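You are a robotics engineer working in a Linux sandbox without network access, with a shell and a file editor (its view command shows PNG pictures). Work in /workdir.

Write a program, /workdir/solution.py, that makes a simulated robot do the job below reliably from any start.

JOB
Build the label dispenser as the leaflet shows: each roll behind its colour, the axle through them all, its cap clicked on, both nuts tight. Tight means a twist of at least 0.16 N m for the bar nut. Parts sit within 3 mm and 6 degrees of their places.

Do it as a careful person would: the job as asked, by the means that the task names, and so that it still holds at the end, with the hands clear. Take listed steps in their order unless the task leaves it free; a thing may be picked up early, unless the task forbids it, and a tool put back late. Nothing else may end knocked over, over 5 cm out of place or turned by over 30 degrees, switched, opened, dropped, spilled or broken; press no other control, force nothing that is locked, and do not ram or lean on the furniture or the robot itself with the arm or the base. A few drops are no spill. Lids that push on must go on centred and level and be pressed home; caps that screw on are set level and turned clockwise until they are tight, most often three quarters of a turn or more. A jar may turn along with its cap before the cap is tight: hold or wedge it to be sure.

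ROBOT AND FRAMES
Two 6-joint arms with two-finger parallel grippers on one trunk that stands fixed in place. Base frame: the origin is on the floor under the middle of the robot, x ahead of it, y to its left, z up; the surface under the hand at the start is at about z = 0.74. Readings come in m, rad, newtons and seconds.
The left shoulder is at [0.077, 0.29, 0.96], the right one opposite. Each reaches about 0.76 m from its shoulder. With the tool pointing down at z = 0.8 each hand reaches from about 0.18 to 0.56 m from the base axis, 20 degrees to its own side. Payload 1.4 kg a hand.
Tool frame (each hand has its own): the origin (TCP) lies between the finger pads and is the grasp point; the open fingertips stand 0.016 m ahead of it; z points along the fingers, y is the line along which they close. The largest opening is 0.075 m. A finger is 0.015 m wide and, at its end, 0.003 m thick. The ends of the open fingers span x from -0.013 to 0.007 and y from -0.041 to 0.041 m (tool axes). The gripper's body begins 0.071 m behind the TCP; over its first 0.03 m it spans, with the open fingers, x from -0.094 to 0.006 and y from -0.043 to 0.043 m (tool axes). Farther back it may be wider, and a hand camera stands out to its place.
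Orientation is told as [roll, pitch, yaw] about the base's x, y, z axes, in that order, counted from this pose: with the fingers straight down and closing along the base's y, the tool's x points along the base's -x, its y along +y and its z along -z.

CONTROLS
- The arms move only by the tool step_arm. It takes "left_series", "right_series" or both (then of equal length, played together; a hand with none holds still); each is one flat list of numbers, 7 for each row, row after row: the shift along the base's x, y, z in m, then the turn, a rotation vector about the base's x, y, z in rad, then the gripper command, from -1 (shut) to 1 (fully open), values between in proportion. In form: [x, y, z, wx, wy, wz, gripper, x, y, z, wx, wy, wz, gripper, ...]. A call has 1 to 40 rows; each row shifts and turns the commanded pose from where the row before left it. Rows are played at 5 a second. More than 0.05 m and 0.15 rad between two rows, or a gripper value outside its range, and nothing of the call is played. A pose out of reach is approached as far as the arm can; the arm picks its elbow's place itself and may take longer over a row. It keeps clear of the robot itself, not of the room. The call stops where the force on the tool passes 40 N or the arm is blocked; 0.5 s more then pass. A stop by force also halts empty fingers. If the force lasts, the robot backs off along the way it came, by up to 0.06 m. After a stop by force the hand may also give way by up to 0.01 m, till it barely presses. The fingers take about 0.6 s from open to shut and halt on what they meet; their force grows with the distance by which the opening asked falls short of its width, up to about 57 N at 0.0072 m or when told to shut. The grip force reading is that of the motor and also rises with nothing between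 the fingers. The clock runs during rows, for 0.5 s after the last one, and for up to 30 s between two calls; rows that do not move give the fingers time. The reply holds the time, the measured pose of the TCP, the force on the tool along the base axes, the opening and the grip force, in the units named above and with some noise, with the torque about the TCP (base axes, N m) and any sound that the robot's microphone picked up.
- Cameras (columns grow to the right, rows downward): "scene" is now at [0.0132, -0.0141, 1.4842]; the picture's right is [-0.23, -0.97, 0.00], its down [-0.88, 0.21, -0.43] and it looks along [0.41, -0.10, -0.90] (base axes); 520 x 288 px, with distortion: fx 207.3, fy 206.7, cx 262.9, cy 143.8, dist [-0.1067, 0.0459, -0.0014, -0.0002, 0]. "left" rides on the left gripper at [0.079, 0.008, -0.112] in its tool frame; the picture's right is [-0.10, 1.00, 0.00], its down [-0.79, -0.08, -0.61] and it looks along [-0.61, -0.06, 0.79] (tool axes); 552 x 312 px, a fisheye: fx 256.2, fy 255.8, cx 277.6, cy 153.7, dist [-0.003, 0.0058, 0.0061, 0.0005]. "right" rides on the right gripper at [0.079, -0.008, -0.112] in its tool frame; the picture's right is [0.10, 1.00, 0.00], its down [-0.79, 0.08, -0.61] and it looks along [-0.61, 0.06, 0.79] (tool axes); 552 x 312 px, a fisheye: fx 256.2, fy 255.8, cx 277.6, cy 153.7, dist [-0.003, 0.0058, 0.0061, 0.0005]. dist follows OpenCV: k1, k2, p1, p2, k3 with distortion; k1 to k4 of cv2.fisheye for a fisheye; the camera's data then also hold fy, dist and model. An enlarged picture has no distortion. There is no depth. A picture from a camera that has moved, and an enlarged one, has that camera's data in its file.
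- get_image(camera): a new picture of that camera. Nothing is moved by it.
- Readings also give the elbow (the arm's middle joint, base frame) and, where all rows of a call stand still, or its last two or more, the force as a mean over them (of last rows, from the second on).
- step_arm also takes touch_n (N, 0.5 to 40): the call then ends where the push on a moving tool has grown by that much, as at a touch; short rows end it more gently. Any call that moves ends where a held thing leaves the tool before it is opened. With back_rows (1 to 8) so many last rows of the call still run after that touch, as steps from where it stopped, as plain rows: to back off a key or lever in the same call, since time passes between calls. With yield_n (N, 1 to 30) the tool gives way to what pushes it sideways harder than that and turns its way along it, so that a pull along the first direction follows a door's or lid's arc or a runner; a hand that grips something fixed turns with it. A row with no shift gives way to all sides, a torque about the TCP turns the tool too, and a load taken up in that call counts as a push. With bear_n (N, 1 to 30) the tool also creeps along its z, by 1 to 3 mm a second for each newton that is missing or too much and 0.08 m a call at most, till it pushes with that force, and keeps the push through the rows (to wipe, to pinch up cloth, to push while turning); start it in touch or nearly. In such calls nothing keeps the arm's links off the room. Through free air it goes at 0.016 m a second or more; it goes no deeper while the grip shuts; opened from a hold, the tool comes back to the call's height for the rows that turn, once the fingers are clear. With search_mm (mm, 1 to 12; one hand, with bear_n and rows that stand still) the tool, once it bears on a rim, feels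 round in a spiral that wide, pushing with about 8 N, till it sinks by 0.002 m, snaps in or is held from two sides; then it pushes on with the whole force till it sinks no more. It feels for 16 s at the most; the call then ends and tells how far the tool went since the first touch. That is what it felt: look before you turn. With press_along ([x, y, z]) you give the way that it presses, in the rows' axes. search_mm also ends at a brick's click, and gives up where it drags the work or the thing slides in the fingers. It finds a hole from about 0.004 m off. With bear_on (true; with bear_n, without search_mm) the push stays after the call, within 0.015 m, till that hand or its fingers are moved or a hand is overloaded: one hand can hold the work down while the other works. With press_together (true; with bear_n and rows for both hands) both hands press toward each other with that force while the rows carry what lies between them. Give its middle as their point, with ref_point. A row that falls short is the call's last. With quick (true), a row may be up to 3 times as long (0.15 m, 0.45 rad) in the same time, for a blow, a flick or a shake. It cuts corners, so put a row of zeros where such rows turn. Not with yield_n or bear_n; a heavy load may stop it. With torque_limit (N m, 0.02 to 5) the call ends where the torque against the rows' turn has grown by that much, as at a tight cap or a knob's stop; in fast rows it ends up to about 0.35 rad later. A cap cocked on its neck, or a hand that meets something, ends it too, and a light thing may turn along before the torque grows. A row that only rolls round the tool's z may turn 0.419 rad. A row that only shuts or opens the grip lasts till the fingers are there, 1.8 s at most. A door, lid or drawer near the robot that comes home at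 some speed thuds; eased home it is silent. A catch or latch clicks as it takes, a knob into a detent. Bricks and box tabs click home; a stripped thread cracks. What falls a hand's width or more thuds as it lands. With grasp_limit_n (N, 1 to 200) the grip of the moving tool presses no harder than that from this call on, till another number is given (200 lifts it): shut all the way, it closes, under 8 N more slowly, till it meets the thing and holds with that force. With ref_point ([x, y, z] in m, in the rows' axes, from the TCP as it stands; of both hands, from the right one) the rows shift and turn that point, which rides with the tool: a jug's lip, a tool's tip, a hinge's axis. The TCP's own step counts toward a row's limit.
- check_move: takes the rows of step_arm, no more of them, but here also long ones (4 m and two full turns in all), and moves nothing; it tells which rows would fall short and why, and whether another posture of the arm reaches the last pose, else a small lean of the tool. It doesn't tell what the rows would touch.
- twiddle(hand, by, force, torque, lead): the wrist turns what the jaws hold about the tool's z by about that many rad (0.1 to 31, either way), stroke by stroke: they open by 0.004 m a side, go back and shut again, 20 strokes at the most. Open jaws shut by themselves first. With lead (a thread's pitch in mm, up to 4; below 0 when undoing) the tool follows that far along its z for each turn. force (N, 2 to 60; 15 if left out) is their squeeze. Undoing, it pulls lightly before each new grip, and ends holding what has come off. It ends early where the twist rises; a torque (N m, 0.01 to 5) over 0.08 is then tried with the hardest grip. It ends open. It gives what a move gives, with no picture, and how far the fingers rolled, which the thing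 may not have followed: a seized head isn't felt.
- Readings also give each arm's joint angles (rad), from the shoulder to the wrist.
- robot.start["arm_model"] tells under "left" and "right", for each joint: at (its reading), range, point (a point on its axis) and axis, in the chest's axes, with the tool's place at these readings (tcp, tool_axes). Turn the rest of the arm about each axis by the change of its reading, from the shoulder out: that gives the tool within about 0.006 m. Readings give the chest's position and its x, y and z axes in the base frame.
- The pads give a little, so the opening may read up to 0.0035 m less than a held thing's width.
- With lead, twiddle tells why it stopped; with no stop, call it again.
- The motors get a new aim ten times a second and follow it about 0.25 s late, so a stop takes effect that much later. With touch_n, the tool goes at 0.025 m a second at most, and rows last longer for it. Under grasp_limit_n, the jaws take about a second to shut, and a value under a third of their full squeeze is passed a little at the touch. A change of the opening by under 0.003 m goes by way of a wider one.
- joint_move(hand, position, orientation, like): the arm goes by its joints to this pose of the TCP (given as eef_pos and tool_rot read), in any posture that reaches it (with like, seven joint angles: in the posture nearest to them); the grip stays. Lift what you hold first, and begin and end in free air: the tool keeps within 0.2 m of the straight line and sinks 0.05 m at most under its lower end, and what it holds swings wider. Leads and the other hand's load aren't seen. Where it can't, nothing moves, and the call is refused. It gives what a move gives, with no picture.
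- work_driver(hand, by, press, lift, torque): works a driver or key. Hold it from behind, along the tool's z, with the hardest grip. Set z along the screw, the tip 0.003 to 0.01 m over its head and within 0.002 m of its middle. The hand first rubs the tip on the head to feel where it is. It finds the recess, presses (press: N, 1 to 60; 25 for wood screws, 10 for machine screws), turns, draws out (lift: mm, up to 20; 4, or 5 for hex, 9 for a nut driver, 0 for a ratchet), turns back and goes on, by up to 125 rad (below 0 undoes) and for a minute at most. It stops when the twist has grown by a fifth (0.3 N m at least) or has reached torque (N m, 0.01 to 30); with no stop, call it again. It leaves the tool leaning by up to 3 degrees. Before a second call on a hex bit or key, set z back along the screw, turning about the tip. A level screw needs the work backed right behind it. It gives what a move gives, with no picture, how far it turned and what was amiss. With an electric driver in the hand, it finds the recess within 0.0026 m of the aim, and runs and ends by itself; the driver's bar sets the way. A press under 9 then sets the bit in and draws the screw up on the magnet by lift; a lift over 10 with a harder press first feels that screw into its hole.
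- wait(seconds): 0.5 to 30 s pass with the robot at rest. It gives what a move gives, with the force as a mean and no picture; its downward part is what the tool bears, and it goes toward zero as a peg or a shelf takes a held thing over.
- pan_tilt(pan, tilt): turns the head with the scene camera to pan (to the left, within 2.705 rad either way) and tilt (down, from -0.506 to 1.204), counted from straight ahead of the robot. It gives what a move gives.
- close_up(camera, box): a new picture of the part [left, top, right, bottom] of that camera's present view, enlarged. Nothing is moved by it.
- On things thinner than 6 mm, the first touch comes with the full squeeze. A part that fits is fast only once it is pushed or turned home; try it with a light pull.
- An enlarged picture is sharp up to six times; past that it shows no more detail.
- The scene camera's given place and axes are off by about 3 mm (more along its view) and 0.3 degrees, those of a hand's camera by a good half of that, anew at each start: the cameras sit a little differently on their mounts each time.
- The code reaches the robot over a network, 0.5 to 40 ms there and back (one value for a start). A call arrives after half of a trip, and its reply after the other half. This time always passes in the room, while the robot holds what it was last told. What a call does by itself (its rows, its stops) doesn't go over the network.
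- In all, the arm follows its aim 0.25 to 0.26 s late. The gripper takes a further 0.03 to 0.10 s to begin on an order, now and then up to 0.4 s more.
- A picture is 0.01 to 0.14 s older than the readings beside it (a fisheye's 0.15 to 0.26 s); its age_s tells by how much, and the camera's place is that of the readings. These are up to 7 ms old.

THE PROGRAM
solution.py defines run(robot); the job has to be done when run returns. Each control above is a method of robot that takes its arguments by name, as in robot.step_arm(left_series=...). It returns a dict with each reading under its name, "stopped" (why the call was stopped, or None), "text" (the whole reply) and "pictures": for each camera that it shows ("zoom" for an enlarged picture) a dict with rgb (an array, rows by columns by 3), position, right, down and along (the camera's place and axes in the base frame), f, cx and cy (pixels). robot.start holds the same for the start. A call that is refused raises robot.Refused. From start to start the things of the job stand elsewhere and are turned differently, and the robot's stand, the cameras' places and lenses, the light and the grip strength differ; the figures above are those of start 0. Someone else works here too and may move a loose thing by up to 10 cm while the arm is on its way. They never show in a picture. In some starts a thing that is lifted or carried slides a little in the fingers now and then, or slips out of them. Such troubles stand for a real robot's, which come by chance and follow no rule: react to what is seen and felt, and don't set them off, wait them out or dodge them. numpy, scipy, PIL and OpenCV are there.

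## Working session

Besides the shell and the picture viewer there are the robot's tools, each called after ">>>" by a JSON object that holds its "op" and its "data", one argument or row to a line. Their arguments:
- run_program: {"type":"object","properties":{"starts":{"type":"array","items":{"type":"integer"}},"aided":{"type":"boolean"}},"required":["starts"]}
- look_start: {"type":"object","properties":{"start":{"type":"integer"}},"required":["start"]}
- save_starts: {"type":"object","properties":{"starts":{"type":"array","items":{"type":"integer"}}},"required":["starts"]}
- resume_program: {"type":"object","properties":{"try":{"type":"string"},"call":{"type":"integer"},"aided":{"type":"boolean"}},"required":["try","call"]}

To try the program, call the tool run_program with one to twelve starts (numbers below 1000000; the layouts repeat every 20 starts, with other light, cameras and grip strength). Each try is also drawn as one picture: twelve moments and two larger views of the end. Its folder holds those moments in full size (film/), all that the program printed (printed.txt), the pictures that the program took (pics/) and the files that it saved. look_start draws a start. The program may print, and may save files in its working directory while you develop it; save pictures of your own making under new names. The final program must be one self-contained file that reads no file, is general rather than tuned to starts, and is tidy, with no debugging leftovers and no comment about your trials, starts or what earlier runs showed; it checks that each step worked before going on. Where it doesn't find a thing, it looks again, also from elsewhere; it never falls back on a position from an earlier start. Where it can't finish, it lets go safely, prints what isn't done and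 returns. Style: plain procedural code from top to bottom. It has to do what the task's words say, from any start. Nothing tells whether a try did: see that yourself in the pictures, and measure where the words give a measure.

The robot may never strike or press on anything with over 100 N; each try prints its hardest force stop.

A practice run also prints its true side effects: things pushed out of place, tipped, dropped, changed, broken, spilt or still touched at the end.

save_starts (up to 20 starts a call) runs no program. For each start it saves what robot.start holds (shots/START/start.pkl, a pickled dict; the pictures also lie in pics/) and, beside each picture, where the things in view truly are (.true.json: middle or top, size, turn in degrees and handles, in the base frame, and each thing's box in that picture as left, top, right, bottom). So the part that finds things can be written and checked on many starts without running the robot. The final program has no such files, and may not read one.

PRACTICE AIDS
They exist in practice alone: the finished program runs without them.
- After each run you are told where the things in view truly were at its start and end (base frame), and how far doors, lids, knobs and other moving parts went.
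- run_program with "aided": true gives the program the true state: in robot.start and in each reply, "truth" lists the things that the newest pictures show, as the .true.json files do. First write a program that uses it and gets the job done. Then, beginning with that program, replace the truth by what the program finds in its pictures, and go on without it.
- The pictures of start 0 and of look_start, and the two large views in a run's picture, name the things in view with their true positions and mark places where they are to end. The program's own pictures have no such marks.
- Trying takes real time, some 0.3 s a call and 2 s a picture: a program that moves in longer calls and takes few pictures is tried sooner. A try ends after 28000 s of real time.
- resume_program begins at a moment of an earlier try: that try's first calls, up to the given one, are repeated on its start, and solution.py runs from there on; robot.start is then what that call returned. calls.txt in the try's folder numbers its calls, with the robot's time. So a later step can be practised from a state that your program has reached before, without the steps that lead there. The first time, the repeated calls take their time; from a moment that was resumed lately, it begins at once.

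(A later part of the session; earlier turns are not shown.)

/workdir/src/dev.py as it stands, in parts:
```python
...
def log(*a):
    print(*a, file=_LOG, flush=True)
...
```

>>> {"op": "run_program", "data": {
  "starts": [20,26,28,35],
  "aided": true
}}

```text
start 20: the program ran to its end; ended at 1223 s after 940 calls; force stops 0; side effects: none; picture: runs/023_start20/film.png
truly, at the start (base frame, m): end plate middle [0.307, 0.232, 0.787], turned -90.0 degrees; divider middle [0.307, 0.306, 0.787], turned -90.0 degrees; divider middle [0.307, 0.084, 0.787], turned -90.0 degrees; divider middle [0.307, 0.195, 0.787], turned -90.0 degrees; divider middle [0.307, 0.269, 0.787], turned -90.0 degrees; divider middle [0.307, 0.158, 0.787], turned -90.0 degrees; end plate middle [0.307, 0.121, 0.787], turned -90.0 degrees; red label roll middle [0.282, -0.475, 0.779], turned -51.0 degrees; orange label roll middle [0.397, -0.315, 0.779], turned -51.0 degrees; yellow label roll middle [0.282, -0.395, 0.779], turned -51.0 degrees; green label roll middle [0.282, -0.315, 0.779], turned -51.0 degrees; blue label roll middle [0.397, -0.475, 0.779], turned -51.0 degrees; purple label roll middle [0.397, -0.395, 0.779], turned -51.0 degrees; axle middle [0.417, -0.104, 0.768], turned -19.0 degrees; guide bar middle [0.469, -0.1, 0.765], turned -90.0 degrees; axle cap middle [0.412, 0.089, 0.759], turned -138.0 degrees
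truly, at the end (base frame, m): end plate middle [0.333, 0.002, 0.793], turned -90.0 degrees; divider middle [0.333, -0.032, 0.793], turned -90.0 degrees; divider middle [0.333, -0.166, 0.793], turned -90.0 degrees; divider middle [0.333, -0.101, 0.794], turned -90.0 degrees; divider middle [0.333, -0.066, 0.793], turned -90.0 degrees; divider middle [0.333, -0.135, 0.793], turned -90.0 degrees; end plate middle [0.333, -0.2, 0.793], turned -90.0 degrees; red label roll middle [0.333, -0.015, 0.801], turned 0.0 degrees; orange label roll middle [0.333, -0.049, 0.801], turned 0.0 degrees; yellow label roll middle [0.333, -0.082, 0.801], turned 0.0 degrees; green label roll middle [0.333, -0.117, 0.801], turned 0.0 degrees; blue label roll middle [0.333, -0.15, 0.801], turned 0.0 degrees; purple label roll middle [0.333, -0.183, 0.801], turned 0.0 degrees; axle middle [0.333, -0.202, 0.8], turned -98.0 degrees; guide bar middle [0.28, -0.099, 0.779], turned -90.0 degrees; axle cap middle [0.412, 0.089, 0.759], turned -138.0 degrees
Trying again: the right hand does not reach the axle's knob.
Trying again: the right hand does not reach the axle's knob.
Trying again: the right hand does not reach the axle's knob.
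Trying again: the right hand does not reach the axle's knob.
Trying again: the right hand does not reach the axle's knob.
Giving up: the right hand does not reach the axle's knob.
Not done: axle, cap.

start 26: the program ran to its end; ended at 1336 s after 1065 calls; force stops 0; side effects: none; picture: runs/023_start26/film.png
truly, at the start (base frame, m): end plate middle [0.407, 0.232, 0.787], turned -90.0 degrees; divider middle [0.407, 0.306, 0.787], turned -90.0 degrees; divider middle [0.407, 0.084, 0.787], turned -90.0 degrees; divider middle [0.407, 0.195, 0.787], turned -90.0 degrees; divider middle [0.407, 0.269, 0.787], turned -90.0 degrees; divider middle [0.407, 0.158, 0.787], turned -90.0 degrees; end plate middle [0.407, 0.121, 0.787], turned -90.0 degrees; red label roll middle [0.382, -0.475, 0.779], turned -51.0 degrees; orange label roll middle [0.497, -0.315, 0.779], turned -51.0 degrees; yellow label roll middle [0.382, -0.395, 0.779], turned -51.0 degrees; green label roll middle [0.382, -0.315, 0.779], turned -51.0 degrees; blue label roll middle [0.497, -0.475, 0.779], turned -51.0 degrees; purple label roll middle [0.497, -0.395, 0.779], turned -51.0 degrees; axle middle [0.517, -0.104, 0.768], turned -19.0 degrees; guide bar middle [0.569, -0.1, 0.765], turned -90.0 degrees; axle cap middle [0.532, 0.099, 0.759], turned 139.0 degrees
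truly, at the end (base frame, m): end plate middle [0.434, 0.003, 0.793], turned -90.0 degrees; divider middle [0.434, -0.031, 0.793], turned -90.0 degrees; divider middle [0.434, -0.167, 0.793], turned -90.0 degrees; divider middle [0.434, -0.099, 0.793], turned -90.0 degrees; divider middle [0.434, -0.065, 0.793], turned -90.0 degrees; divider middle [0.434, -0.133, 0.793], turned -90.0 degrees; end plate middle [0.434, -0.2, 0.793], turned -90.0 degrees; red label roll middle [0.433, -0.014, 0.801], turned 0.0 degrees; orange label roll middle [0.433, -0.047, 0.801], turned 0.0 degrees; yellow label roll middle [0.433, -0.082, 0.801], turned 0.0 degrees; green label roll middle [0.433, -0.116, 0.801], turned 0.0 degrees; blue label roll middle [0.433, -0.149, 0.801], turned 180.0 degrees; purple label roll middle [0.433, -0.183, 0.801], turned 180.0 degrees; axle middle [0.434, -0.102, 0.8], turned 176.0 degrees; guide bar middle [0.381, -0.099, 0.779], turned -90.0 degrees; axle cap middle [0.434, 0.017, 0.8], turned 0.0 degrees
The dispenser is built.

start 28: the program ran to its end; ended at 1406 s after 1144 calls; force stops 0; side effects: none; picture: runs/023_start28/film.png
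truly, at the start (base frame, m): end plate middle [0.357, 0.182, 0.787], turned -90.0 degrees; divider middle [0.357, 0.256, 0.787], turned -90.0 degrees; divider middle [0.357, 0.034, 0.787], turned -90.0 degrees; divider middle [0.357, 0.145, 0.787], turned -90.0 degrees; divider middle [0.357, 0.219, 0.787], turned -90.0 degrees; divider middle [0.357, 0.108, 0.787], turned -90.0 degrees; end plate middle [0.357, 0.071, 0.787], turned -90.0 degrees; red label roll middle [0.332, -0.525, 0.779], turned -51.0 degrees; orange label roll middle [0.447, -0.365, 0.779], turned -51.0 degrees; yellow label roll middle [0.332, -0.445, 0.779], turned -51.0 degrees; green label roll middle [0.332, -0.365, 0.779], turned -51.0 degrees; blue label roll middle [0.447, -0.525, 0.779], turned -51.0 degrees; purple label roll middle [0.447, -0.445, 0.779], turned -51.0 degrees; axle middle [0.467, -0.154, 0.768], turned -19.0 degrees; guide bar middle [0.519, -0.15, 0.765], turned -90.0 degrees; axle cap middle [0.482, 0.07, 0.759], turned -90.0 degrees
truly, at the end (base frame, m): end plate middle [0.384, -0.048, 0.793], turned -90.0 degrees; divider middle [0.384, -0.082, 0.793], turned -90.0 degrees; divider middle [0.383, -0.218, 0.793], turned -91.0 degrees; divider middle [0.382, -0.15, 0.794], turned -90.0 degrees; divider middle [0.384, -0.116, 0.793], turned -90.0 degrees; divider middle [0.382, -0.183, 0.793], turned -90.0 degrees; end plate middle [0.382, -0.252, 0.793], turned -90.0 degrees; red label roll middle [0.384, -0.066, 0.801], turned 0.0 degrees; orange label roll middle [0.383, -0.099, 0.801], turned 0.0 degrees; yellow label roll middle [0.383, -0.132, 0.801], turned -1.0 degrees; green label roll middle [0.383, -0.166, 0.801], turned 0.0 degrees; blue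 label roll middle [0.383, -0.202, 0.801], turned 0.0 degrees; purple label roll middle [0.383, -0.234, 0.801], turned 0.0 degrees; axle middle [0.382, -0.249, 0.8], turned -177.0 degrees; guide bar middle [0.331, -0.149, 0.779], turned -90.0 degrees; axle cap middle [0.482, 0.07, 0.759], turned -90.0 degrees
Trying again: the roll 1 does not go into its seat.
Trying again: the axle is not between the fingers.
Trying again: the axle is not between the fingers.
Trying again: the axle is not between the fingers.
Trying again: the axle is not between the fingers.
Trying again: the right hand does not reach the axle's knob.
Giving up: the right hand does not reach the axle's knob.
Not done: axle, cap.

start 35: the program ran to its end; ended at 1402 s after 1156 calls; force stops 0; side effects: none; picture: runs/023_start35/film.png
truly, at the start (base frame, m): end plate middle [0.407, 0.382, 0.787], turned -90.0 degrees; divider middle [0.407, 0.456, 0.787], turned -90.0 degrees; divider middle [0.407, 0.234, 0.787], turned -90.0 degrees; divider middle [0.407, 0.345, 0.787], turned -90.0 degrees; divider middle [0.407, 0.419, 0.787], turned -90.0 degrees; divider middle [0.407, 0.308, 0.787], turned -90.0 degrees; end plate middle [0.407, 0.271, 0.787], turned -90.0 degrees; red label roll middle [0.382, -0.325, 0.779], turned -51.0 degrees; orange label roll middle [0.497, -0.165, 0.779], turned -51.0 degrees; yellow label roll middle [0.382, -0.245, 0.779], turned -51.0 degrees; green label roll middle [0.382, -0.165, 0.779], turned -51.0 degrees; blue label roll middle [0.497, -0.325, 0.779], turned -51.0 degrees; purple label roll middle [0.497, -0.245, 0.779], turned -51.0 degrees; axle middle [0.517, 0.046, 0.768], turned -19.0 degrees; guide bar middle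 [0.569, 0.05, 0.765], turned -90.0 degrees; axle cap middle [0.536, 0.257, 0.759], turned 81.0 degrees
truly, at the end (base frame, m): end plate middle [0.433, 0.151, 0.793], turned -90.0 degrees; divider middle [0.433, 0.118, 0.793], turned -90.0 degrees; divider middle [0.432, -0.018, 0.793], turned -90.0 degrees; divider middle [0.433, 0.05, 0.793], turned -90.0 degrees; divider middle [0.433, 0.084, 0.793], turned -90.0 degrees; divider middle [0.432, 0.016, 0.793], turned -90.0 degrees; end plate middle [0.432, -0.051, 0.793], turned -90.0 degrees; red label roll middle [0.433, 0.135, 0.801], turned 0.0 degrees; orange label roll middle [0.433, 0.102, 0.801], turned 0.0 degrees; yellow label roll middle [0.432, 0.067, 0.801], turned 0.0 degrees; green label roll middle [0.432, 0.034, 0.801], turned 0.0 degrees; blue label roll middle [0.432, 0.0, 0.801], turned 0.0 degrees; purple label roll middle [0.432, -0.033, 0.801], turned 0.0 degrees; axle middle [0.432, 0.047, 0.8], turned -175.0 degrees; guide bar middle [0.381, 0.05, 0.779], turned -90.0 degrees; axle cap middle [0.433, 0.166, 0.8], turned 180.0 degrees
Trying again: the axle is not where it was.
Trying again: the cap is not where it was.
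Trying again: the cap is not where it was.
Trying again: the cap is not where it was.
Trying again: the cap is not where it was.
Trying again: the cap is not where it was.
The dispenser is built.
```

```bash
cd /workdir && cat > lg.sh <<'E'
#!/bin/bash
# lg.sh run from-pattern nlines
awk -v p="$2" -v n="$3" '!f && $0 ~ p {f=1} f && c++<n' runs/$1/log.txt | sed -E 's/step_arm //; s/ +/ /g; s/\[ /[/g; s/ \]/]/g; s/-?0\. /0 /g; s/-?0\.\]/0]/g' | cut -c1-${4:-200}
E
chmod +x lg.sh; ./lg.sh 023_start28 'SNAP s16' 175 | grep -v '^#.* d=\[[-0-9. ]*7\. ' | cut -c1-190
```

```text
SNAP s16 call 991 wall 1845 cpu 133
>> push_axle_home
>> start_axle
>> plan_route axle [0 -231. 30 0 0 0] . . . 0.135
 plan right 0.56 False from [468.29 -178.62 769.46 11.19 11.32 -88.85] to [383.58 -408.29 802.7 22.76 -0.44 -86.61] 0.5
>> take axle .
#992 t=1275.8 right n=6 d=[85.37 5.69 4.4 32.12 -0.52 -0.33] p [0.4656, -0.1917, 0.8639] F [1.5, 0.5, 0.6] M [-0.07, 0.03, -0.02] gap 0.0258 
 fit748 axle ['r'] ok 0.679 162 0.826 moved [0.4 0.9 -0.8 0.2 0 0.2]
 fit749 axle ['r'] ok 0.685 162 0.626 moved [0.4 0.9 -0.8 0.2 0 0.2]
 fit750 axle ['r'] ok 0.704 162 0.462 moved [0.4 0.4 -1. 0.6 0 0.2]
#994 t=1277.7 right n=5 d=[1.54 0.02 -61.99 0.76 0.24 0.32] p [0.4683, -0.1928, 0.8034] F [-0.4, 1.0, 1.4] M [-0.02, 0.02, -0.01] gap 0.0258 
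>> steer right . . 0.003
 fit751 axle ['r'] ok 0.68 153 0.635 moved [-0.6 -0.9 -0.6 0 0.1 0]
 fit752 axle ['r'] ok 0.686 153 0.503 moved [-0.6 -1. -0.7 0 0.1 0]
 fit753 axle ['r'] ok 0.68 153 0.361 moved [-0.6 -1.4 -0.8 0.3 0 0]
 steer -> 1.24
#996 t=1279.5 right n=5 d=[-1.22 0.24 -31.85 -0.17 -0.03 0.28] p [0.4668, -0.1909, 0.7702] F [-3.5, 0.2, 1.7] M [0.0, 0.03, -0.04] gap 0.0258 
>> steer right . . 0.0015 2
 fit754 axle ['r'] ok 0.631 141 0.892 moved [-0.8 1. 0 0.1 0.1 0.3]
 fit755 axle ['r'] ok 0.631 141 0.646 moved [-0.9 1.2 0.3 0.2 0 0.3]
 fit756 axle ['r'] ok 0.589 141 0.514 moved [-0.8 -2.9 0.4 -0.1 0 0.3]
 steer -> 0.59
#998 t=1280.9 right n=2 d=[0 0 0 0 0 0] {'grasp_limit_n': 200} p [0.4664, -0.1911, 0.77] F [-5.6, 0.2, 1.3] M [-0.02, -0.15, -0.13] gap 0.0192 
#999 t=1282.3 right n=2 d=[0 0 0 0 0 0] p [0.4665, -0.1914, 0.7703] F [-0.1, -0.4, 1.7] M [-0.02, 0.04, -0.03] gap 0.026 
PRINT Trying again: the axle is not between the fingers.
>> withdraw
#1000 t=1284.4 right n=8 d=[0 0 90.54 0 0 0] p [0.4659, -0.1908, 0.8584] F [1.0, -0.1, -2.3] M [0.01, -0.05, 0.0] gap 0.026 
>> push_axle_home
>> find axle .
#1001 t=1287.7 left n=14 d=[-103.38 387.24 -8.14 26.02 37.06 85.43] p [0.2529, 0.4821, 0.9754] F [-1.9, -2.0, -0.9] M [0.0, -0.06, -0.07] gap 0.0749 
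#1002 t=1290.8 right n=13 d=[-218.79 -297.43 116.66 -13.46 -12.82 88.15] p [0.2488, -0.4888, 0.9748] F [2.3, -1.3, 0.0] M [0.03, -0.02, -0.03] gap 0.026 
 fit757 axle ['s'] ok 0.818 44 0.101 moved [0.2 -0.1 0.2 0.1 0 0]
 fit758 axle ['s'] ok 0.818 44 0.0561 moved [0.1 0 0.1 0.1 0 0]
>> start_axle
>> plan_route axle [0 -231. 30 0 0 0] . . . 0.135
 plan right 0.61 False from [468.93 -178.81 768.9 11.45 11.6 -88.67] to [383.53 -408.28 802.74 22.76 -0.44 -86.61] 0.5
>> take axle .
#1015 t=1295.3 right n=13 d=[219.12 297.3 -113.89 13.95 12.7 -88.17] p [0.4658, -0.1914, 0.8626] F [-3.6, -0.3, 0.5] M [-0.04, 0.01, 0.04] gap 0.026 
 fit759 axle ['r'] ok 0.712 163 0.503 moved [0.2 -0.1 -1.1 0.2 0.1 -0.1]
 fit760 axle ['r'] ok 0.724 163 0.456 moved [0.2 -0.2 -1.1 0.3 0.1 -0.1]
 fit761 axle ['r'] ok 0.718 163 0.402 moved [0.2 -0.4 -1.3 0.5 0 0]
#1017 t=1297.1 right n=5 d=[1.84 -0.61 -61.45 0.43 0.1 -0.65] p [0.4675, -0.1919, 0.7998] F [-5.9, -0.5, 1.5] M [-0.04, 0.0, 0.07] gap 0.026 
>> steer right . . 0.003
 fit762 axle ['r'] ok 0.701 157 0.6 moved [-0.4 -0.9 -0.6 0 0.1 -0.1]
 fit763 axle ['r'] ok 0.713 157 0.473 moved [-0.4 -1.1 -0.6 0.1 0.1 -0.1]
 fit764 axle ['r'] ok 0.713 157 0.313 moved [-0.4 -1.3 -0.9 0.1 0 -0.1]
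 steer -> 1.4
#1019 t=1298.7 right n=4 d=[-0.47 -1.31 -29.4 -0.27 0.02 -0.29] p [0.4686, -0.1928, 0.772] F [-0.6, -0.5, 1.2] M [0.01, 0.03, -0.01] gap 0.026 
>> steer right . . 0.0015 2
 fit765 axle ['r'] ok 0.681 144 1.25 moved [-0.3 -1. 0.7 -0.1 0 0]
 fit766 axle ['r'] ok 0.671 143 0.731 moved [-0.3 -1. 0.8 -0.1 0 0]
 fit767 axle ['r'] ok 0.686 140 0.397 moved [-0.3 -0.6 1.2 -0.2 0 0]
#1021 t=1299.9 right n=2 d=[-1.37 -0.95 -1.28 -0.3 0.12 0.11] p [0.4673, -0.1934, 0.7704] F [-4.9, 0.6, 0.5] M [-0.01, -0.01, -0.02] gap 0.026 
 fit768 axle ['r'] ok 0.645 141 0.592 moved [0.5 0.2 0.4 0.1 -0.1 0.1]
 fit769 axle ['r'] ok 0.66 141 0.336 moved [0.5 0.2 0.4 0.1 0 0.1]
 fit770 axle ['r'] ok 0.688 141 0.286 moved [0.5 0.8 0.7 -0.2 0 0.1]
 steer -> 0.72
#1023 t=1301.3 right n=2 d=[0 0 0 0 0 0] {'grasp_limit_n': 200} p [0.467, -0.1933, 0.7703] F [-1.4, -0.4, 1.6] M [-0.07, 0.18, 0.06] gap 0.0192 
#1024 t=1302.5 right n=2 d=[0 0 0 0 0 0] p [0.4679, -0.1934, 0.7708] F [-3.6, -0.8, 1.8] M [-0.01, -0.01, -0.01] gap 0.0262 
PRINT Trying again: the axle is not between the fingers.
>> withdraw
#1025 t=1304.6 right n=8 d=[0 0 90.19 0 0 0] p [0.4673, -0.1944, 0.8594] F [0.2, 0.9, -1.7] M [0.01, -0.02, -0.03] gap 0.0262 
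>> put_back
>> push_axle_home
>> find axle .
#1026 t=1307.8 right n=13 d=[-220.2 -293.76 115.62 -13.61 -13.29 88.79] p [0.2466, -0.4874, 0.9722] F [-0.9, -0.8, -1.9] M [0.01, -0.01, -0.04] gap 0.0262 
 fit771 axle ['s'] ok 0.822 45 0.199 moved [0.2 0.5 -0.1 -0.1 0 -0.2]
 fit772 axle ['s'] ok 0.822 45 0.207 moved [0.3 -0.2 -0.5 0.1 0 0.1]
>> start_axle
>> plan_route axle [0 -231. 30 0 0 0] . . . 0.135
 plan right 0.6 False from [469.8 -179.28 767.85 11.69 11.83 -88.63] to [383.49 -408.25 802.77 22.76 -0.44 -86.61] 0.5
>> take axle .
#1039 t=1312.2 right n=13 d=[222.07 295.08 -111.55 13.84 13.49 -87.93] p [0.4671, -0.1938, 0.863] F [-4.2, -0.1, 0.3] M [0.01, -0.04, 0.01] gap 0.0262 
 fit773 axle ['r'] ok 0.728 162 0.499 moved [0.8 0.8 0.3 0.1 -0.1 -0.2]
 fit774 axle ['r'] ok 0.722 162 0.387 moved [0.8 0.8 0.3 0.1 -0.1 -0.2]
 fit775 axle ['r'] ok 0.716 162 0.205 moved [0.8 0.9 0.4 0 0 -0.2]
#1041 t=1314.1 right n=5 d=[1.2 1.31 -62.27 0.1 0.03 -0.79] p [0.4685, -0.1922, 0.8027] F [0.4, -1.1, 1.8] M [0.01, 0.03, 0.03] gap 0.0262 
>> steer right . . 0.003
 fit776 axle ['r'] ok 0.642 151 1.12 moved [-2.1 0.5 -0.6 0 0.2 0.4]
 fit777 axle ['r'] ok 0.662 151 0.791 moved [-2.1 0.5 -0.5 0.1 0.2 0.4]
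 fit778 axle ['r'] ok 0.633 150 0.395 moved [-2.1 0.3 -0.4 0.3 0 0.4]
 steer -> 1.93
#1043 t=1315.9 right n=5 d=[-1.91 0.31 -32.37 0.15 0.01 0.29] p [0.4675, -0.1918, 0.7692] F [0.1, 0.4, 0.3] M [-0.06, 0.05, -0.02] gap 0.0262 
>> steer right . . 0.0015 2
 fit779 axle ['r'] ok 0.662 139 1.1 moved [-1.2 -0.1 0.6 -0.1 0.1 0]
 fit780 axle ['r'] ok 0.674 138 0.729 moved [-1.2 0 0.8 -0.1 0 0]
 fit781 axle ['r'] ok 0.681 138 0.407 moved [-1.2 0.2 1.2 0 0 0]
 steer -> 1.11
#1045 t=1317.3 right n=2 d=[0 0 0 0 0 0] {'grasp_limit_n': 200} p [0.4665, -0.1908, 0.769] F [-1.1, 0.0, -0.1] M [0.06, 0.21, 0.09] gap 0.019 
#1046 t=1318.6 right n=2 d=[0 0 0 0 0 0] p [0.4663, -0.1911, 0.7689] F [2.6, 0.5, -0.1] M [-0.03, 0.03, 0.04] gap 0.026 
PRINT Trying again: the axle is not between the fingers.
>> withdraw
#1047 t=1320.8 right n=8 d=[0 0 91.63 0 0 0] p [0.4682, -0.1905, 0.8592] F [0.2, -1.1, -1.6] M [0.04, -0.03, -0.02] gap 0.026 
>> push_axle_home
>> find axle .
#1048 t=1323.9 right n=13 d=[-220.87 -297.34 115.6 -14.11 -13.2 88.25] p [0.2493, -0.4872, 0.9755] F [-0.3, 1.0, -1.8] M [0.0, -0.02, -0.05] gap 0.026 
 fit782 axle ['s'] ok 0.818 44 0.0702 moved [-0.2 0.1 0 0 0 0.1]
 fit783 axle ['s'] ok 0.841 44 0.209 moved [0 -0.3 -0.4 0.2 0 0.2]
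>> start_axle
>> plan_route axle [0 -231. 30 0 0 0] . . . 0.135
 plan right 0.58 False from [469.33 -179.32 768.02 11.72 11.99 -88.27] to [383.49 -408.25 802.76 22.76 -0.44 -86.61] 0.5
>> take axle .
#1061 t=1328.3 right n=13 d=[218.63 295.35 -114.97 13.65 13.28 -87.31] p [0.4642, -0.1947, 0.8601] F [-4.2, 0.4, -0.2] M [-0.05, 0.02, 0.05] gap 0.026 
 fit784 axle ['r'] ok 0.656 160 0.456 moved [0.5 0 -0.5 0 0 -0.5]
 fit785 axle ['r'] ok 0.675 160 0.311 moved [0.5 0 -0.5 0.1 0 -0.5]
 fit786 axle ['r'] ok 0.694 160 0.205 moved [0.5 -0.2 -0.6 0.2 0 -0.4]
#1063 t=1329.9 right n=4 d=[3.16 2.34 -59.75 0.24 -0.3 -0.97] p [0.4677, -0.1927, 0.8014] F [0.9, 0.0, 1.2] M [-0.06, -0.01, 0.06] gap 0.026 
>> steer right . . 0.003
 fit787 axle ['r'] ok 0.729 155 0.576 moved [-1. 0.3 0 0 0.1 0.2]
 fit788 axle ['r'] ok 0.734 154 0.407 moved [-1.1 0.4 0.2 0 0 0.2]
 fit789 axle ['r'] ok 0.734 154 0.279 moved [-1.1 0.8 0.6 -0.2 0 0.2]
 steer -> 1.24
#1065 t=1331.7 right n=5 d=[-0.94 0.81 -30.87 0.06 -0.04 -0.08] p [0.4665, -0.1921, 0.7691] F [4.0, -0.8, -1.5] M [-0.04, 0.01, 0.05] gap 0.026 
>> steer right . . 0.0015 2
 fit790 axle ['r'] ok 0.674 138 1.05 moved [-0.2 -0.4 1.1 0 0 0]
 fit791 axle ['r'] ok 0.674 138 0.747 moved [-0.2 -0.3 1.3 0 -0.1 0]
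 fit792 axle ['r'] ok 0.674 138 0.547 moved [-0.3 0.2 1.9 -0.1 0 0]
 steer -> 1.02
#1067 t=1333.1 right n=2 d=[0 0 0 0 0 0] {'grasp_limit_n': 200} p [0.4665, -0.1914, 0.7689] F [-5.2, -0.7, -0.3] M [0.14, -0.31, -0.05] gap 0.019 
#1068 t=1334.7 right n=2 d=[0 0 0 0 0 0] p [0.4667, -0.192, 0.7689] F [-0.2, -0.3, 0.9] M [-0.01, -0.02, 0.03] gap 0.026 
PRINT Trying again: the axle is not between the fingers.
>> withdraw
#1069 t=1336.8 right n=8 d=[0 0 91.86 0 0 0] p [0.4678, -0.1906, 0.8583] F [0.6, -0.5, -1.6] M [-0.02, -0.02, 0.06] gap 0.026 
>> put_back
>> push_axle_home
>> find axle .
#1070 t=1340.0 right n=13 d=[-220.45 -297.13 116.39 -14.02 -13.34 88.55] p [0.2475, -0.4887, 0.977] F [-1.6, 0.5, -2.1] M [0.01, 0.0, -0.04] gap 0.026 
 fit793 axle ['s'] ok 0.841 44 0.13 moved [0 0.3 0 -0.2 0 0]
 fit794 axle ['s'] ok 0.818 44 0.0575 moved [0 0.1 0.1 -0.1 0 -0.1]
>> start_axle
>> plan_route axle [0 -231. 30 0 0 0] . . . 0.135
 plan right 0.61 False from [468.94 -178.87 768.88 11.5 11.68 -88.63] to [383.49 -408.26 802.75 22.76 -0.44 -86.61] 0.5
>> take axle .
#1083 t=1344.3 right n=13 d=[219.95 297.36 -116.55 13.44 13.3 -87.85] p [0.4636, -0.1907, 0.8612] F [-4.9, 0.7, 0.0] M [-0.04, 0.03, 0.02] gap 0.026 
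 fit795 axle ['r'] ok 0.712 163 0.537 moved [1. -0.5 -1.2 0.3 0 -0.1]
 fit796 axle ['r'] ok 0.724 163 0.504 moved [1. -0.5 -1.1 0.4 0 -0.1]
 fit797 axle ['r'] ok 0.738 164 0.473 moved [1. -0.9 -1.4 0.6 0 -0.1]
#1085 t=1346.2 right n=5 d=[3.98 -1.71 -61.05 0.33 0.05 -0.79] p [0.4692, -0.1925, 0.7996] F [0.8, 0.7, 0.0] M [-0.04, 0.06, 0.02] gap 0.026 
>> steer right . . 0.003
 fit798 axle ['r'] ok 0.686 140 1.13 moved [-1. -1.2 0 -0.2 0.1 -0.2]
 fit799 axle ['r'] ok 0.7 140 0.71 moved [-1. -1.3 -0.1 -0.2 0.1 -0.2]
 fit800 axle ['r'] ok 0.691 139 0.319 moved [-1. -0.9 0.1 -0.4 0 -0.2]
 steer -> 2.96
#1087 t=1347.8 right n=4 d=[-2.78 -1.03 -29.04 -0.38 0.07 -0.31] p [0.4676, -0.1923, 0.7728] F [-0.1, -0.8, 1.5] M [0.06, 0.03, 0.04] gap 0.026 
>> steer right . . 0.0015 2
 fit801 axle ['r'] ok 0.667 147 0.603 moved [-0.5 0.6 0 0.1 0 0.2]
 fit802 axle ['r'] ok 0.655 148 0.437 moved [-0.6 0.7 0.2 0.2 0 0.2]
 fit803 axle ['r'] ok 0.633 147 0.3 moved [-0.6 0.7 0.5 0.4 0 0.2]
 steer -> 1.24
#1089 t=1349.2 right n=2 d=[0 0 0 0 0 0] {'grasp_limit_n': 200} p [0.4672, -0.1925, 0.7724] F [3.2, 0.0, 0.6] M [-0.16, 0.04, 0.07] gap 0.0091 
#1090 t=1351.3 right n=8 d=[0 0 93.47 0 0 0] p [0.4662, -0.192, 0.8623] F [1.3, 0.3, -3.6] M [0.03, -0.03, 0.0] gap 0.0091 
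#1091 t=1354.0 right n=11 d=[-85.63 -226.03 3.19 -0.47 -15.93 -0.28] p [0.3809, -0.4207, 0.8671] F [-2.8, 2.3, -1.1] M [-0.04, 0.04, -0.06] gap 0.0091 
#1092 t=1359.1 left n=22 d=[-16.8 -715.17 -28.71 -31.04 -29.82 -8.39] p [0.2368, -0.2341, 0.9471] F [-1.1, 5.6, -0.9] M [-0.06, -0.02, -0.05] gap 0.0749 
 fit804 base ['l'] ok 0.856 139 0.917 moved [1.7 -0.9 1.2 -0.2 -0.1 0.1]
 fit805 base ['r'] FAIL moved [0 0 0 0 0 0]
 fit806 base ['l'] ok 1 45 3.31 moved [1. 0.5 -0.4 -0.1 0 0.3]
 fit807 axle ['r', 'l'] ok 0.857 210 1.02 moved [-0.4 0.2 1.4 -0.3 0 0.3]
#1096 t=1361.0 right n=4 d=[-0.67 -5.83 -57.28 1.12 -0.39 -0.05] p [0.38, -0.4257, 0.8087] F [-2.0, 1.6, -0.8] M [-0.02, 0.05, -0.04] gap 0.0091 
>> steer right . . 0.001
 fit808 base ['r'] FAIL moved [0 0 0 0 0 0]
 fit809 base ['l'] ok 0.956 45 0.914 moved [0.1 0 -0.1 0 0 0]
 fit810 axle ['r', 'l'] ok 0.512 205 1.26 moved [0.2 -0.3 -1. -0.3 0.4 -0.1]
 fit811 axle ['r', 'l'] ok 0.552 212 1.84 moved [0.8 0.8 -2.9 -0.2 0.2 0]
 fit812 axle ['r', 'l'] ok 0.557 210 1.4 moved [0.6 -1.6 -2.3 -0.1 0.1 0]
#1099 t=1362.8 right n=3 d=[0.04 6.73 -2.03 -0.1 -0.7 0.54] p [0.3793, -0.4189, 0.8056] F [3.2, -2.2, -3.0] M [-0.01, 0.09, -0.03] gap 0.0091 
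 fit813 base ['r'] FAIL moved [0 0 0 0 0 0]
 fit814 base ['l'] ok 0.9 40 0.547 moved [0 0 0 0 0 0]
 fit815 axle ['r', 'l'] ok 0.593 194 1.48 moved [0.2 -0.4 -0.6 0 0.1 0]
 fit816 axle ['r', 'l'] ok 0.594 197 1.13 moved [0.3 -2.8 -1.1 0.2 0 0.1]
 fit817 axle ['r', 'l'] ok 0.582 196 1.04 moved [0.5 -1.6 -1.6 0.2 -0.1 0.1]
#1102 t=1364.4 right n=2 d=[1.64 1.13 1.26 -0.12 -0.35 0.03] p [0.3802, -0.418, 0.807] F [0.1, -2.2, -1.3] M [-0.05, 0.04, 0.01] gap 0.0091 
 fit818 base ['r'] FAIL moved [0 0 0 0 0 0]
 fit819 base ['l'] ok 0.925 40 0.471 moved [0 0 0 0 0 0]
 fit820 axle ['r', 'l'] ok 0.538 197 1.24 moved [0.1 -0.2 -0.3 0 0 0]
 fit821 axle ['r', 'l'] ok 0.543 197 1.07 moved [0.2 -2.4 -0.7 0 0 0]
```

```bash
cd /workdir && ./lg.sh 023_start28 'fit821 axle' 130 | grep -v '^#.* d=\[[-0-9. ]*7\. ' | cut -c1-230 | grep -v "base \['r'\] FAIL" | head -90; echo; ./lg.sh 023_start20 'SNAP s16' 400 | grep -E 'plan|TRUE|est|PRINT|feel_along ->|steer ->' | cut -c1-230
```

```text
 fit821 axle ['r', 'l'] ok 0.543 197 1.07 moved [0.2 -2.4 -0.7 0 0 0]
 fit822 axle ['r', 'l'] ok 0.548 197 0.799 moved [0.1 -1.3 -0.5 0.1 0 0]
 steer -> 0.9
#1105 t=1370.0 left n=22 d=[10.03 715.02 27.49 31.6 30.16 9.35] p [0.2475, 0.48, 0.972] F [-2.8, -1.6, -1.8] M [0.01, -0.08, 0.01] gap 0.0749 
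>> feed_axle -0.096
 TRUE plates +0/93/0 +0/93/0 +0/93/0 +0/93/0 +0/93/0 -1/93/3 +0/93/0 rolls -2/1/90 +0/1/90 +1/1/90 +1/1/90 -2/1/90 +0/1/90 [('axle', [0.381, -0.381, 0.802], 90), ('axle cap', [0.482, 0.07, 0.759], 0)]
 est axle [-0.53 -232.27 30.24 -0.15 -15.25 0.07]
#1107 t=1370.9 right n=2 d=[0.5 -0.02 -0.34 0.15 0 -0.05] p [0.3807, -0.4181, 0.8077] F [0.4, -0.2, -1.6] M [-0.03, 0.03, 0.06] gap 0.0091 
>> feel_along right . 0.034 0.007 0.007
 feel_along -> False
 fit824 axle ['r', 's'] ok 0.786 140 1.55 moved [-0.1 0.2 0.5 1. 0 0.3]
 TRUE plates +0/93/0 +0/93/0 +0/93/0 +0/93/0 +0/93/0 +0/93/0 +1/95/2 rolls -2/1/90 +0/1/90 +1/1/90 +1/1/90 -2/1/90 +0/1/90 [('axle', [0.383, -0.346, 0.803], 90), ('axle cap', [0.482, 0.07, 0.759], 0)]
 est axle [0.71 -195.26 31.46 1.31 -15.24 0.4]
#1116 t=1379.0 right n=3 d=[-1.1 0.21 -0.6 -1.24 -0.01 -0.56] p [0.3813, -0.3823, 0.8072] F [1.7, -2.0, -1.9] M [0.0, -0.03, 0.06] gap 0.0091 
>> feel_along right . 0.034 0.007 0.007
 feel_along -> False
 fit825 base ['r'] ok 1 39 2.18 moved [0.6 1.4 2.7 0.3 -0.1 -0.1]
 fit826 axle ['r', 's'] ok 0.817 115 1.56 moved [-0.2 0.4 0.7 1.2 0 0.4]
 TRUE plates +0/93/0 +0/93/0 +0/93/0 +0/93/0 +0/93/0 +1/93/0 +1/93/2 rolls -2/1/90 +0/1/90 +1/1/90 +1/1/90 -1/1/90 +0/1/90 [('axle', [0.381, -0.312, 0.803], 91), ('axle cap', [0.482, 0.07, 0.759], 0)]
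 est axle [-0.6 -161.8 31.17 1.37 -15.65 0.62]
#1125 t=1387.0 right n=3 d=[0.04 0.22 -0.28 -1.27 -0.01 -0.8] p [0.3792, -0.3461, 0.8081] F [2.8, -1.9, -1.1] M [0.12, 0.02, 0.09] gap 0.0091 
>> feel_along right . 0.034 0.007 0.007
 feel_along -> False
 fit827 base ['r'] ok 0.803 61 0.935 moved [0.9 0.3 0.9 0.1 -0.2 0]
 fit828 axle ['r', 's'] ok 0.892 74 0.683 moved [-0.2 0.4 0.5 0.1 0 0]
 TRUE plates +0/93/0 +0/93/0 +0/93/0 +0/93/0 +2/93/4 +1/93/1 +2/94/3 rolls -1/1/90 +0/1/90 +1/1/90 +2/1/89 -1/1/90 +0/1/90 [('axle', [0.381, -0.275, 0.803], 92), ('axle cap', [0.482, 0.07, 0.759], 0)]
 est axle [-0.99 -124.57 32. 0.58 -15.57 -0.26]
#1134 t=1394.9 right n=2 d=[1.11 0.09 -1.57 -0.61 0 0.18] p [0.3803, -0.3111, 0.8081] F [1.0, -1.6, 0.1] M [0.17, 0.02, 0.07] gap 0.0091 
>> feel_along right . 0.02857368736467611 0.007 0.007
 feel_along -> False
 fit829 base ['r'] ok 0.95 40 0.737 moved [0.5 0.1 0.7 0 -0.1 0]
 fit830 axle ['r', 's'] ok 0.71 31 0.663 moved [-0.1 0.5 0.2 -0.1 0.1 0]
 fit831 axle ['r', 's'] ok 0.774 31 0.6 moved [-0.3 1.3 1.1 -0.1 0 0]
 fit832 axle ['r', 's'] ok 0.742 31 0.414 moved [-0.6 1.1 1.9 0.7 0 0.2]
 TRUE plates +0/93/0 +0/93/0 +0/93/0 +2/93/4 +2/93/3 +1/94/1 +2/95/3 rolls -1/1/90 +0/1/90 +2/1/89 +1/1/90 -1/1/90 +1/1/90 [('axle', [0.382, -0.246, 0.803], 92), ('axle cap', [0.482, 0.07, 0.759], 0)]
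 est axle [-0.27 -95.25 31.43 0.19 -15.43 0.06]
#1142 t=1401.7 right n=2 d=[0 0 0 0 0 0] p [0.3814, -0.2833, 0.8073] F [0.2, -1.0, -1.1] M [0.05, 0.04, 0.07] gap 0.0213 
#1143 t=1403.3 right n=5 d=[0 0 55.16 0 0 0] p [0.3828, -0.2839, 0.8617] F [0.0, 0.2, -2.1] M [0.0, -0.04, 0.01] gap 0.0213 
PRINT Trying again: the right hand does not reach the axle's knob.
>> withdraw
>> push_axle_home
PRINT Giving up: the right hand does not reach the axle's knob.
>> stand_down
>> withdraw
>> put_back
#1144 t=1406.5 right n=13 d=[-134.29 -203.08 113.45 -23.76 6.24 86.75] p [0.2488, -0.4863, 0.9769] F [-2.3, 2.1, -1.6] M [0.0, -0.03, -0.04] gap 0.0213 
PRINT Not done: axle, cap.

>> plan_route axle [0 -231. 30 0 0 0] . . . 0.135
 plan right 0.43 False from [417.85 -143.25 775.21 0.04 -0.04 89.98] to [332.47 -371.83 807.57 0 0 89.81] 0.4
 steer -> 1.49
 steer -> 0.92
 steer -> 0.49
 TRUE plates +0/93/0 +0/93/0 +0/93/0 +0/93/0 +0/93/0 +0/93/0 -0/93/0 rolls +0/1/90 +0/1/90 +1/1/90 +0/1/90 +1/1/90 +0/1/90 [('axle', [0.333, -0.333, 0.8], 90), ('axle cap', [0.412, 0.089, 0.759], 0)]
 est axle [0.76 -232.62 29.13 0 0.05 0.44]
 feel_along -> False
 TRUE plates +0/93/0 +0/93/0 +0/93/0 +0/93/0 +0/93/0 +0/93/0 +2/93/3 rolls +0/1/90 +0/1/90 +1/1/90 +0/1/90 +1/1/90 +1/1/90 [('axle', [0.332, -0.301, 0.8], 90), ('axle cap', [0.412, 0.089, 0.759], 0)]
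 est axle [-0.21 -198.86 29.93 -0.13 -0.52 0.02]
 feel_along -> False
 TRUE plates +0/93/0 +0/93/0 +0/93/0 +0/93/0 +0/93/0 +2/93/3 +2/93/3 rolls +0/1/90 +0/1/90 +1/1/90 +0/1/90 +1/1/90 +1/1/90 [('axle', [0.333, -0.266, 0.801], 90), ('axle cap', [0.412, 0.089, 0.759], 0)
 est axle [0.49 -164.37 30.26 -0.16 -0.76 -0.08]
 feel_along -> False
 TRUE plates +0/93/0 +0/93/0 +0/93/0 +0/93/0 +0/93/0 +2/93/3 +2/93/3 rolls +0/1/90 +0/1/90 +1/1/90 +0/1/90 +1/1/90 +1/1/90 [('axle', [0.333, -0.233, 0.801], 90), ('axle cap', [0.412, 0.089, 0.759], 0)
 est axle [0.07 -130.74 29.51 -0.49 -0.78 0.22]
 feel_along -> False
 TRUE plates +0/93/0 +0/93/0 +0/93/0 +2/93/4 +0/93/0 +2/93/3 +3/93/7 rolls +0/1/90 +0/1/90 +2/1/89 +0/1/90 +1/1/90 +3/1/86 [('axle', [0.333, -0.201, 0.802], 91), ('axle cap', [0.412, 0.089, 0.759], 0)
 est axle [-0.09 -99.6 30.49 -1.18 -0.74 -0.05]
 feel_along -> False
 TRUE plates +0/93/0 +0/93/0 +0/93/0 +1/93/2 +0/93/0 +2/93/5 +5/93/9 rolls +0/1/90 +0/1/90 +1/1/90 +0/1/90 +2/1/88 +5/1/83 [('axle', [0.333, -0.199, 0.802], 91), ('axle cap', [0.412, 0.089, 0.759], 0)
 est axle [-0.25 -97.1 30.61 -1.03 -0.79 -0.06]
PRINT Trying again: the right hand does not reach the axle's knob.
PRINT Trying again: the right hand does not reach the axle's knob.
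PRINT Trying again: the right hand does not reach the axle's knob.
PRINT Trying again: the right hand does not reach the axle's knob.
PRINT Trying again: the right hand does not reach the axle's knob.
PRINT Giving up: the right hand does not reach the axle's knob.
PRINT Not done: axle, cap.
```

```bash
cd /workdir && ls && wc -l src/*.py
```

```text
ba1.py
ba2.py
ba3.py
ba4.py
ba5.py
build.py
dims.py
dims2.py
e1.py
e2.py
e3.py
e4.py
ed1.py
exp1.py
exp10.py
exp11.py
exp12.py
exp2.py
exp3.py
exp4.py
exp5.py
exp6.py
exp7.py
exp8.py
exp9.py
explib.py
fing.py
fm.py
fs.py
geo0.py
kv.py
lg.sh
lint.py
meas.py
mont.py
off.py
pics
rect.py
runs
shots
solution.py
src
src_bak1
src_bak2
src_bak3
start0
t1.py
t10.py
t11.py
t12.py
t13.py
t14.py
t2.py
t20.py
t21.py
t22.py
t23.py
t24.py
t25.py
t26.py
t3.py
t4.py
t5.py
t6.py
t7.py
t8.py
t9.py
tmp
  101 src/a_geometry.py
  156 src/b_shapes.py
  182 src/c_filter.py
  322 src/d_vision.py
  161 src/dev.py
   93 src/e_motion.py
  179 src/f_search.py
  123 src/g_planning.py
  268 src/h_handling.py
  271 src/j_assembly.py
   82 src/k_job.py
 1938 total
```

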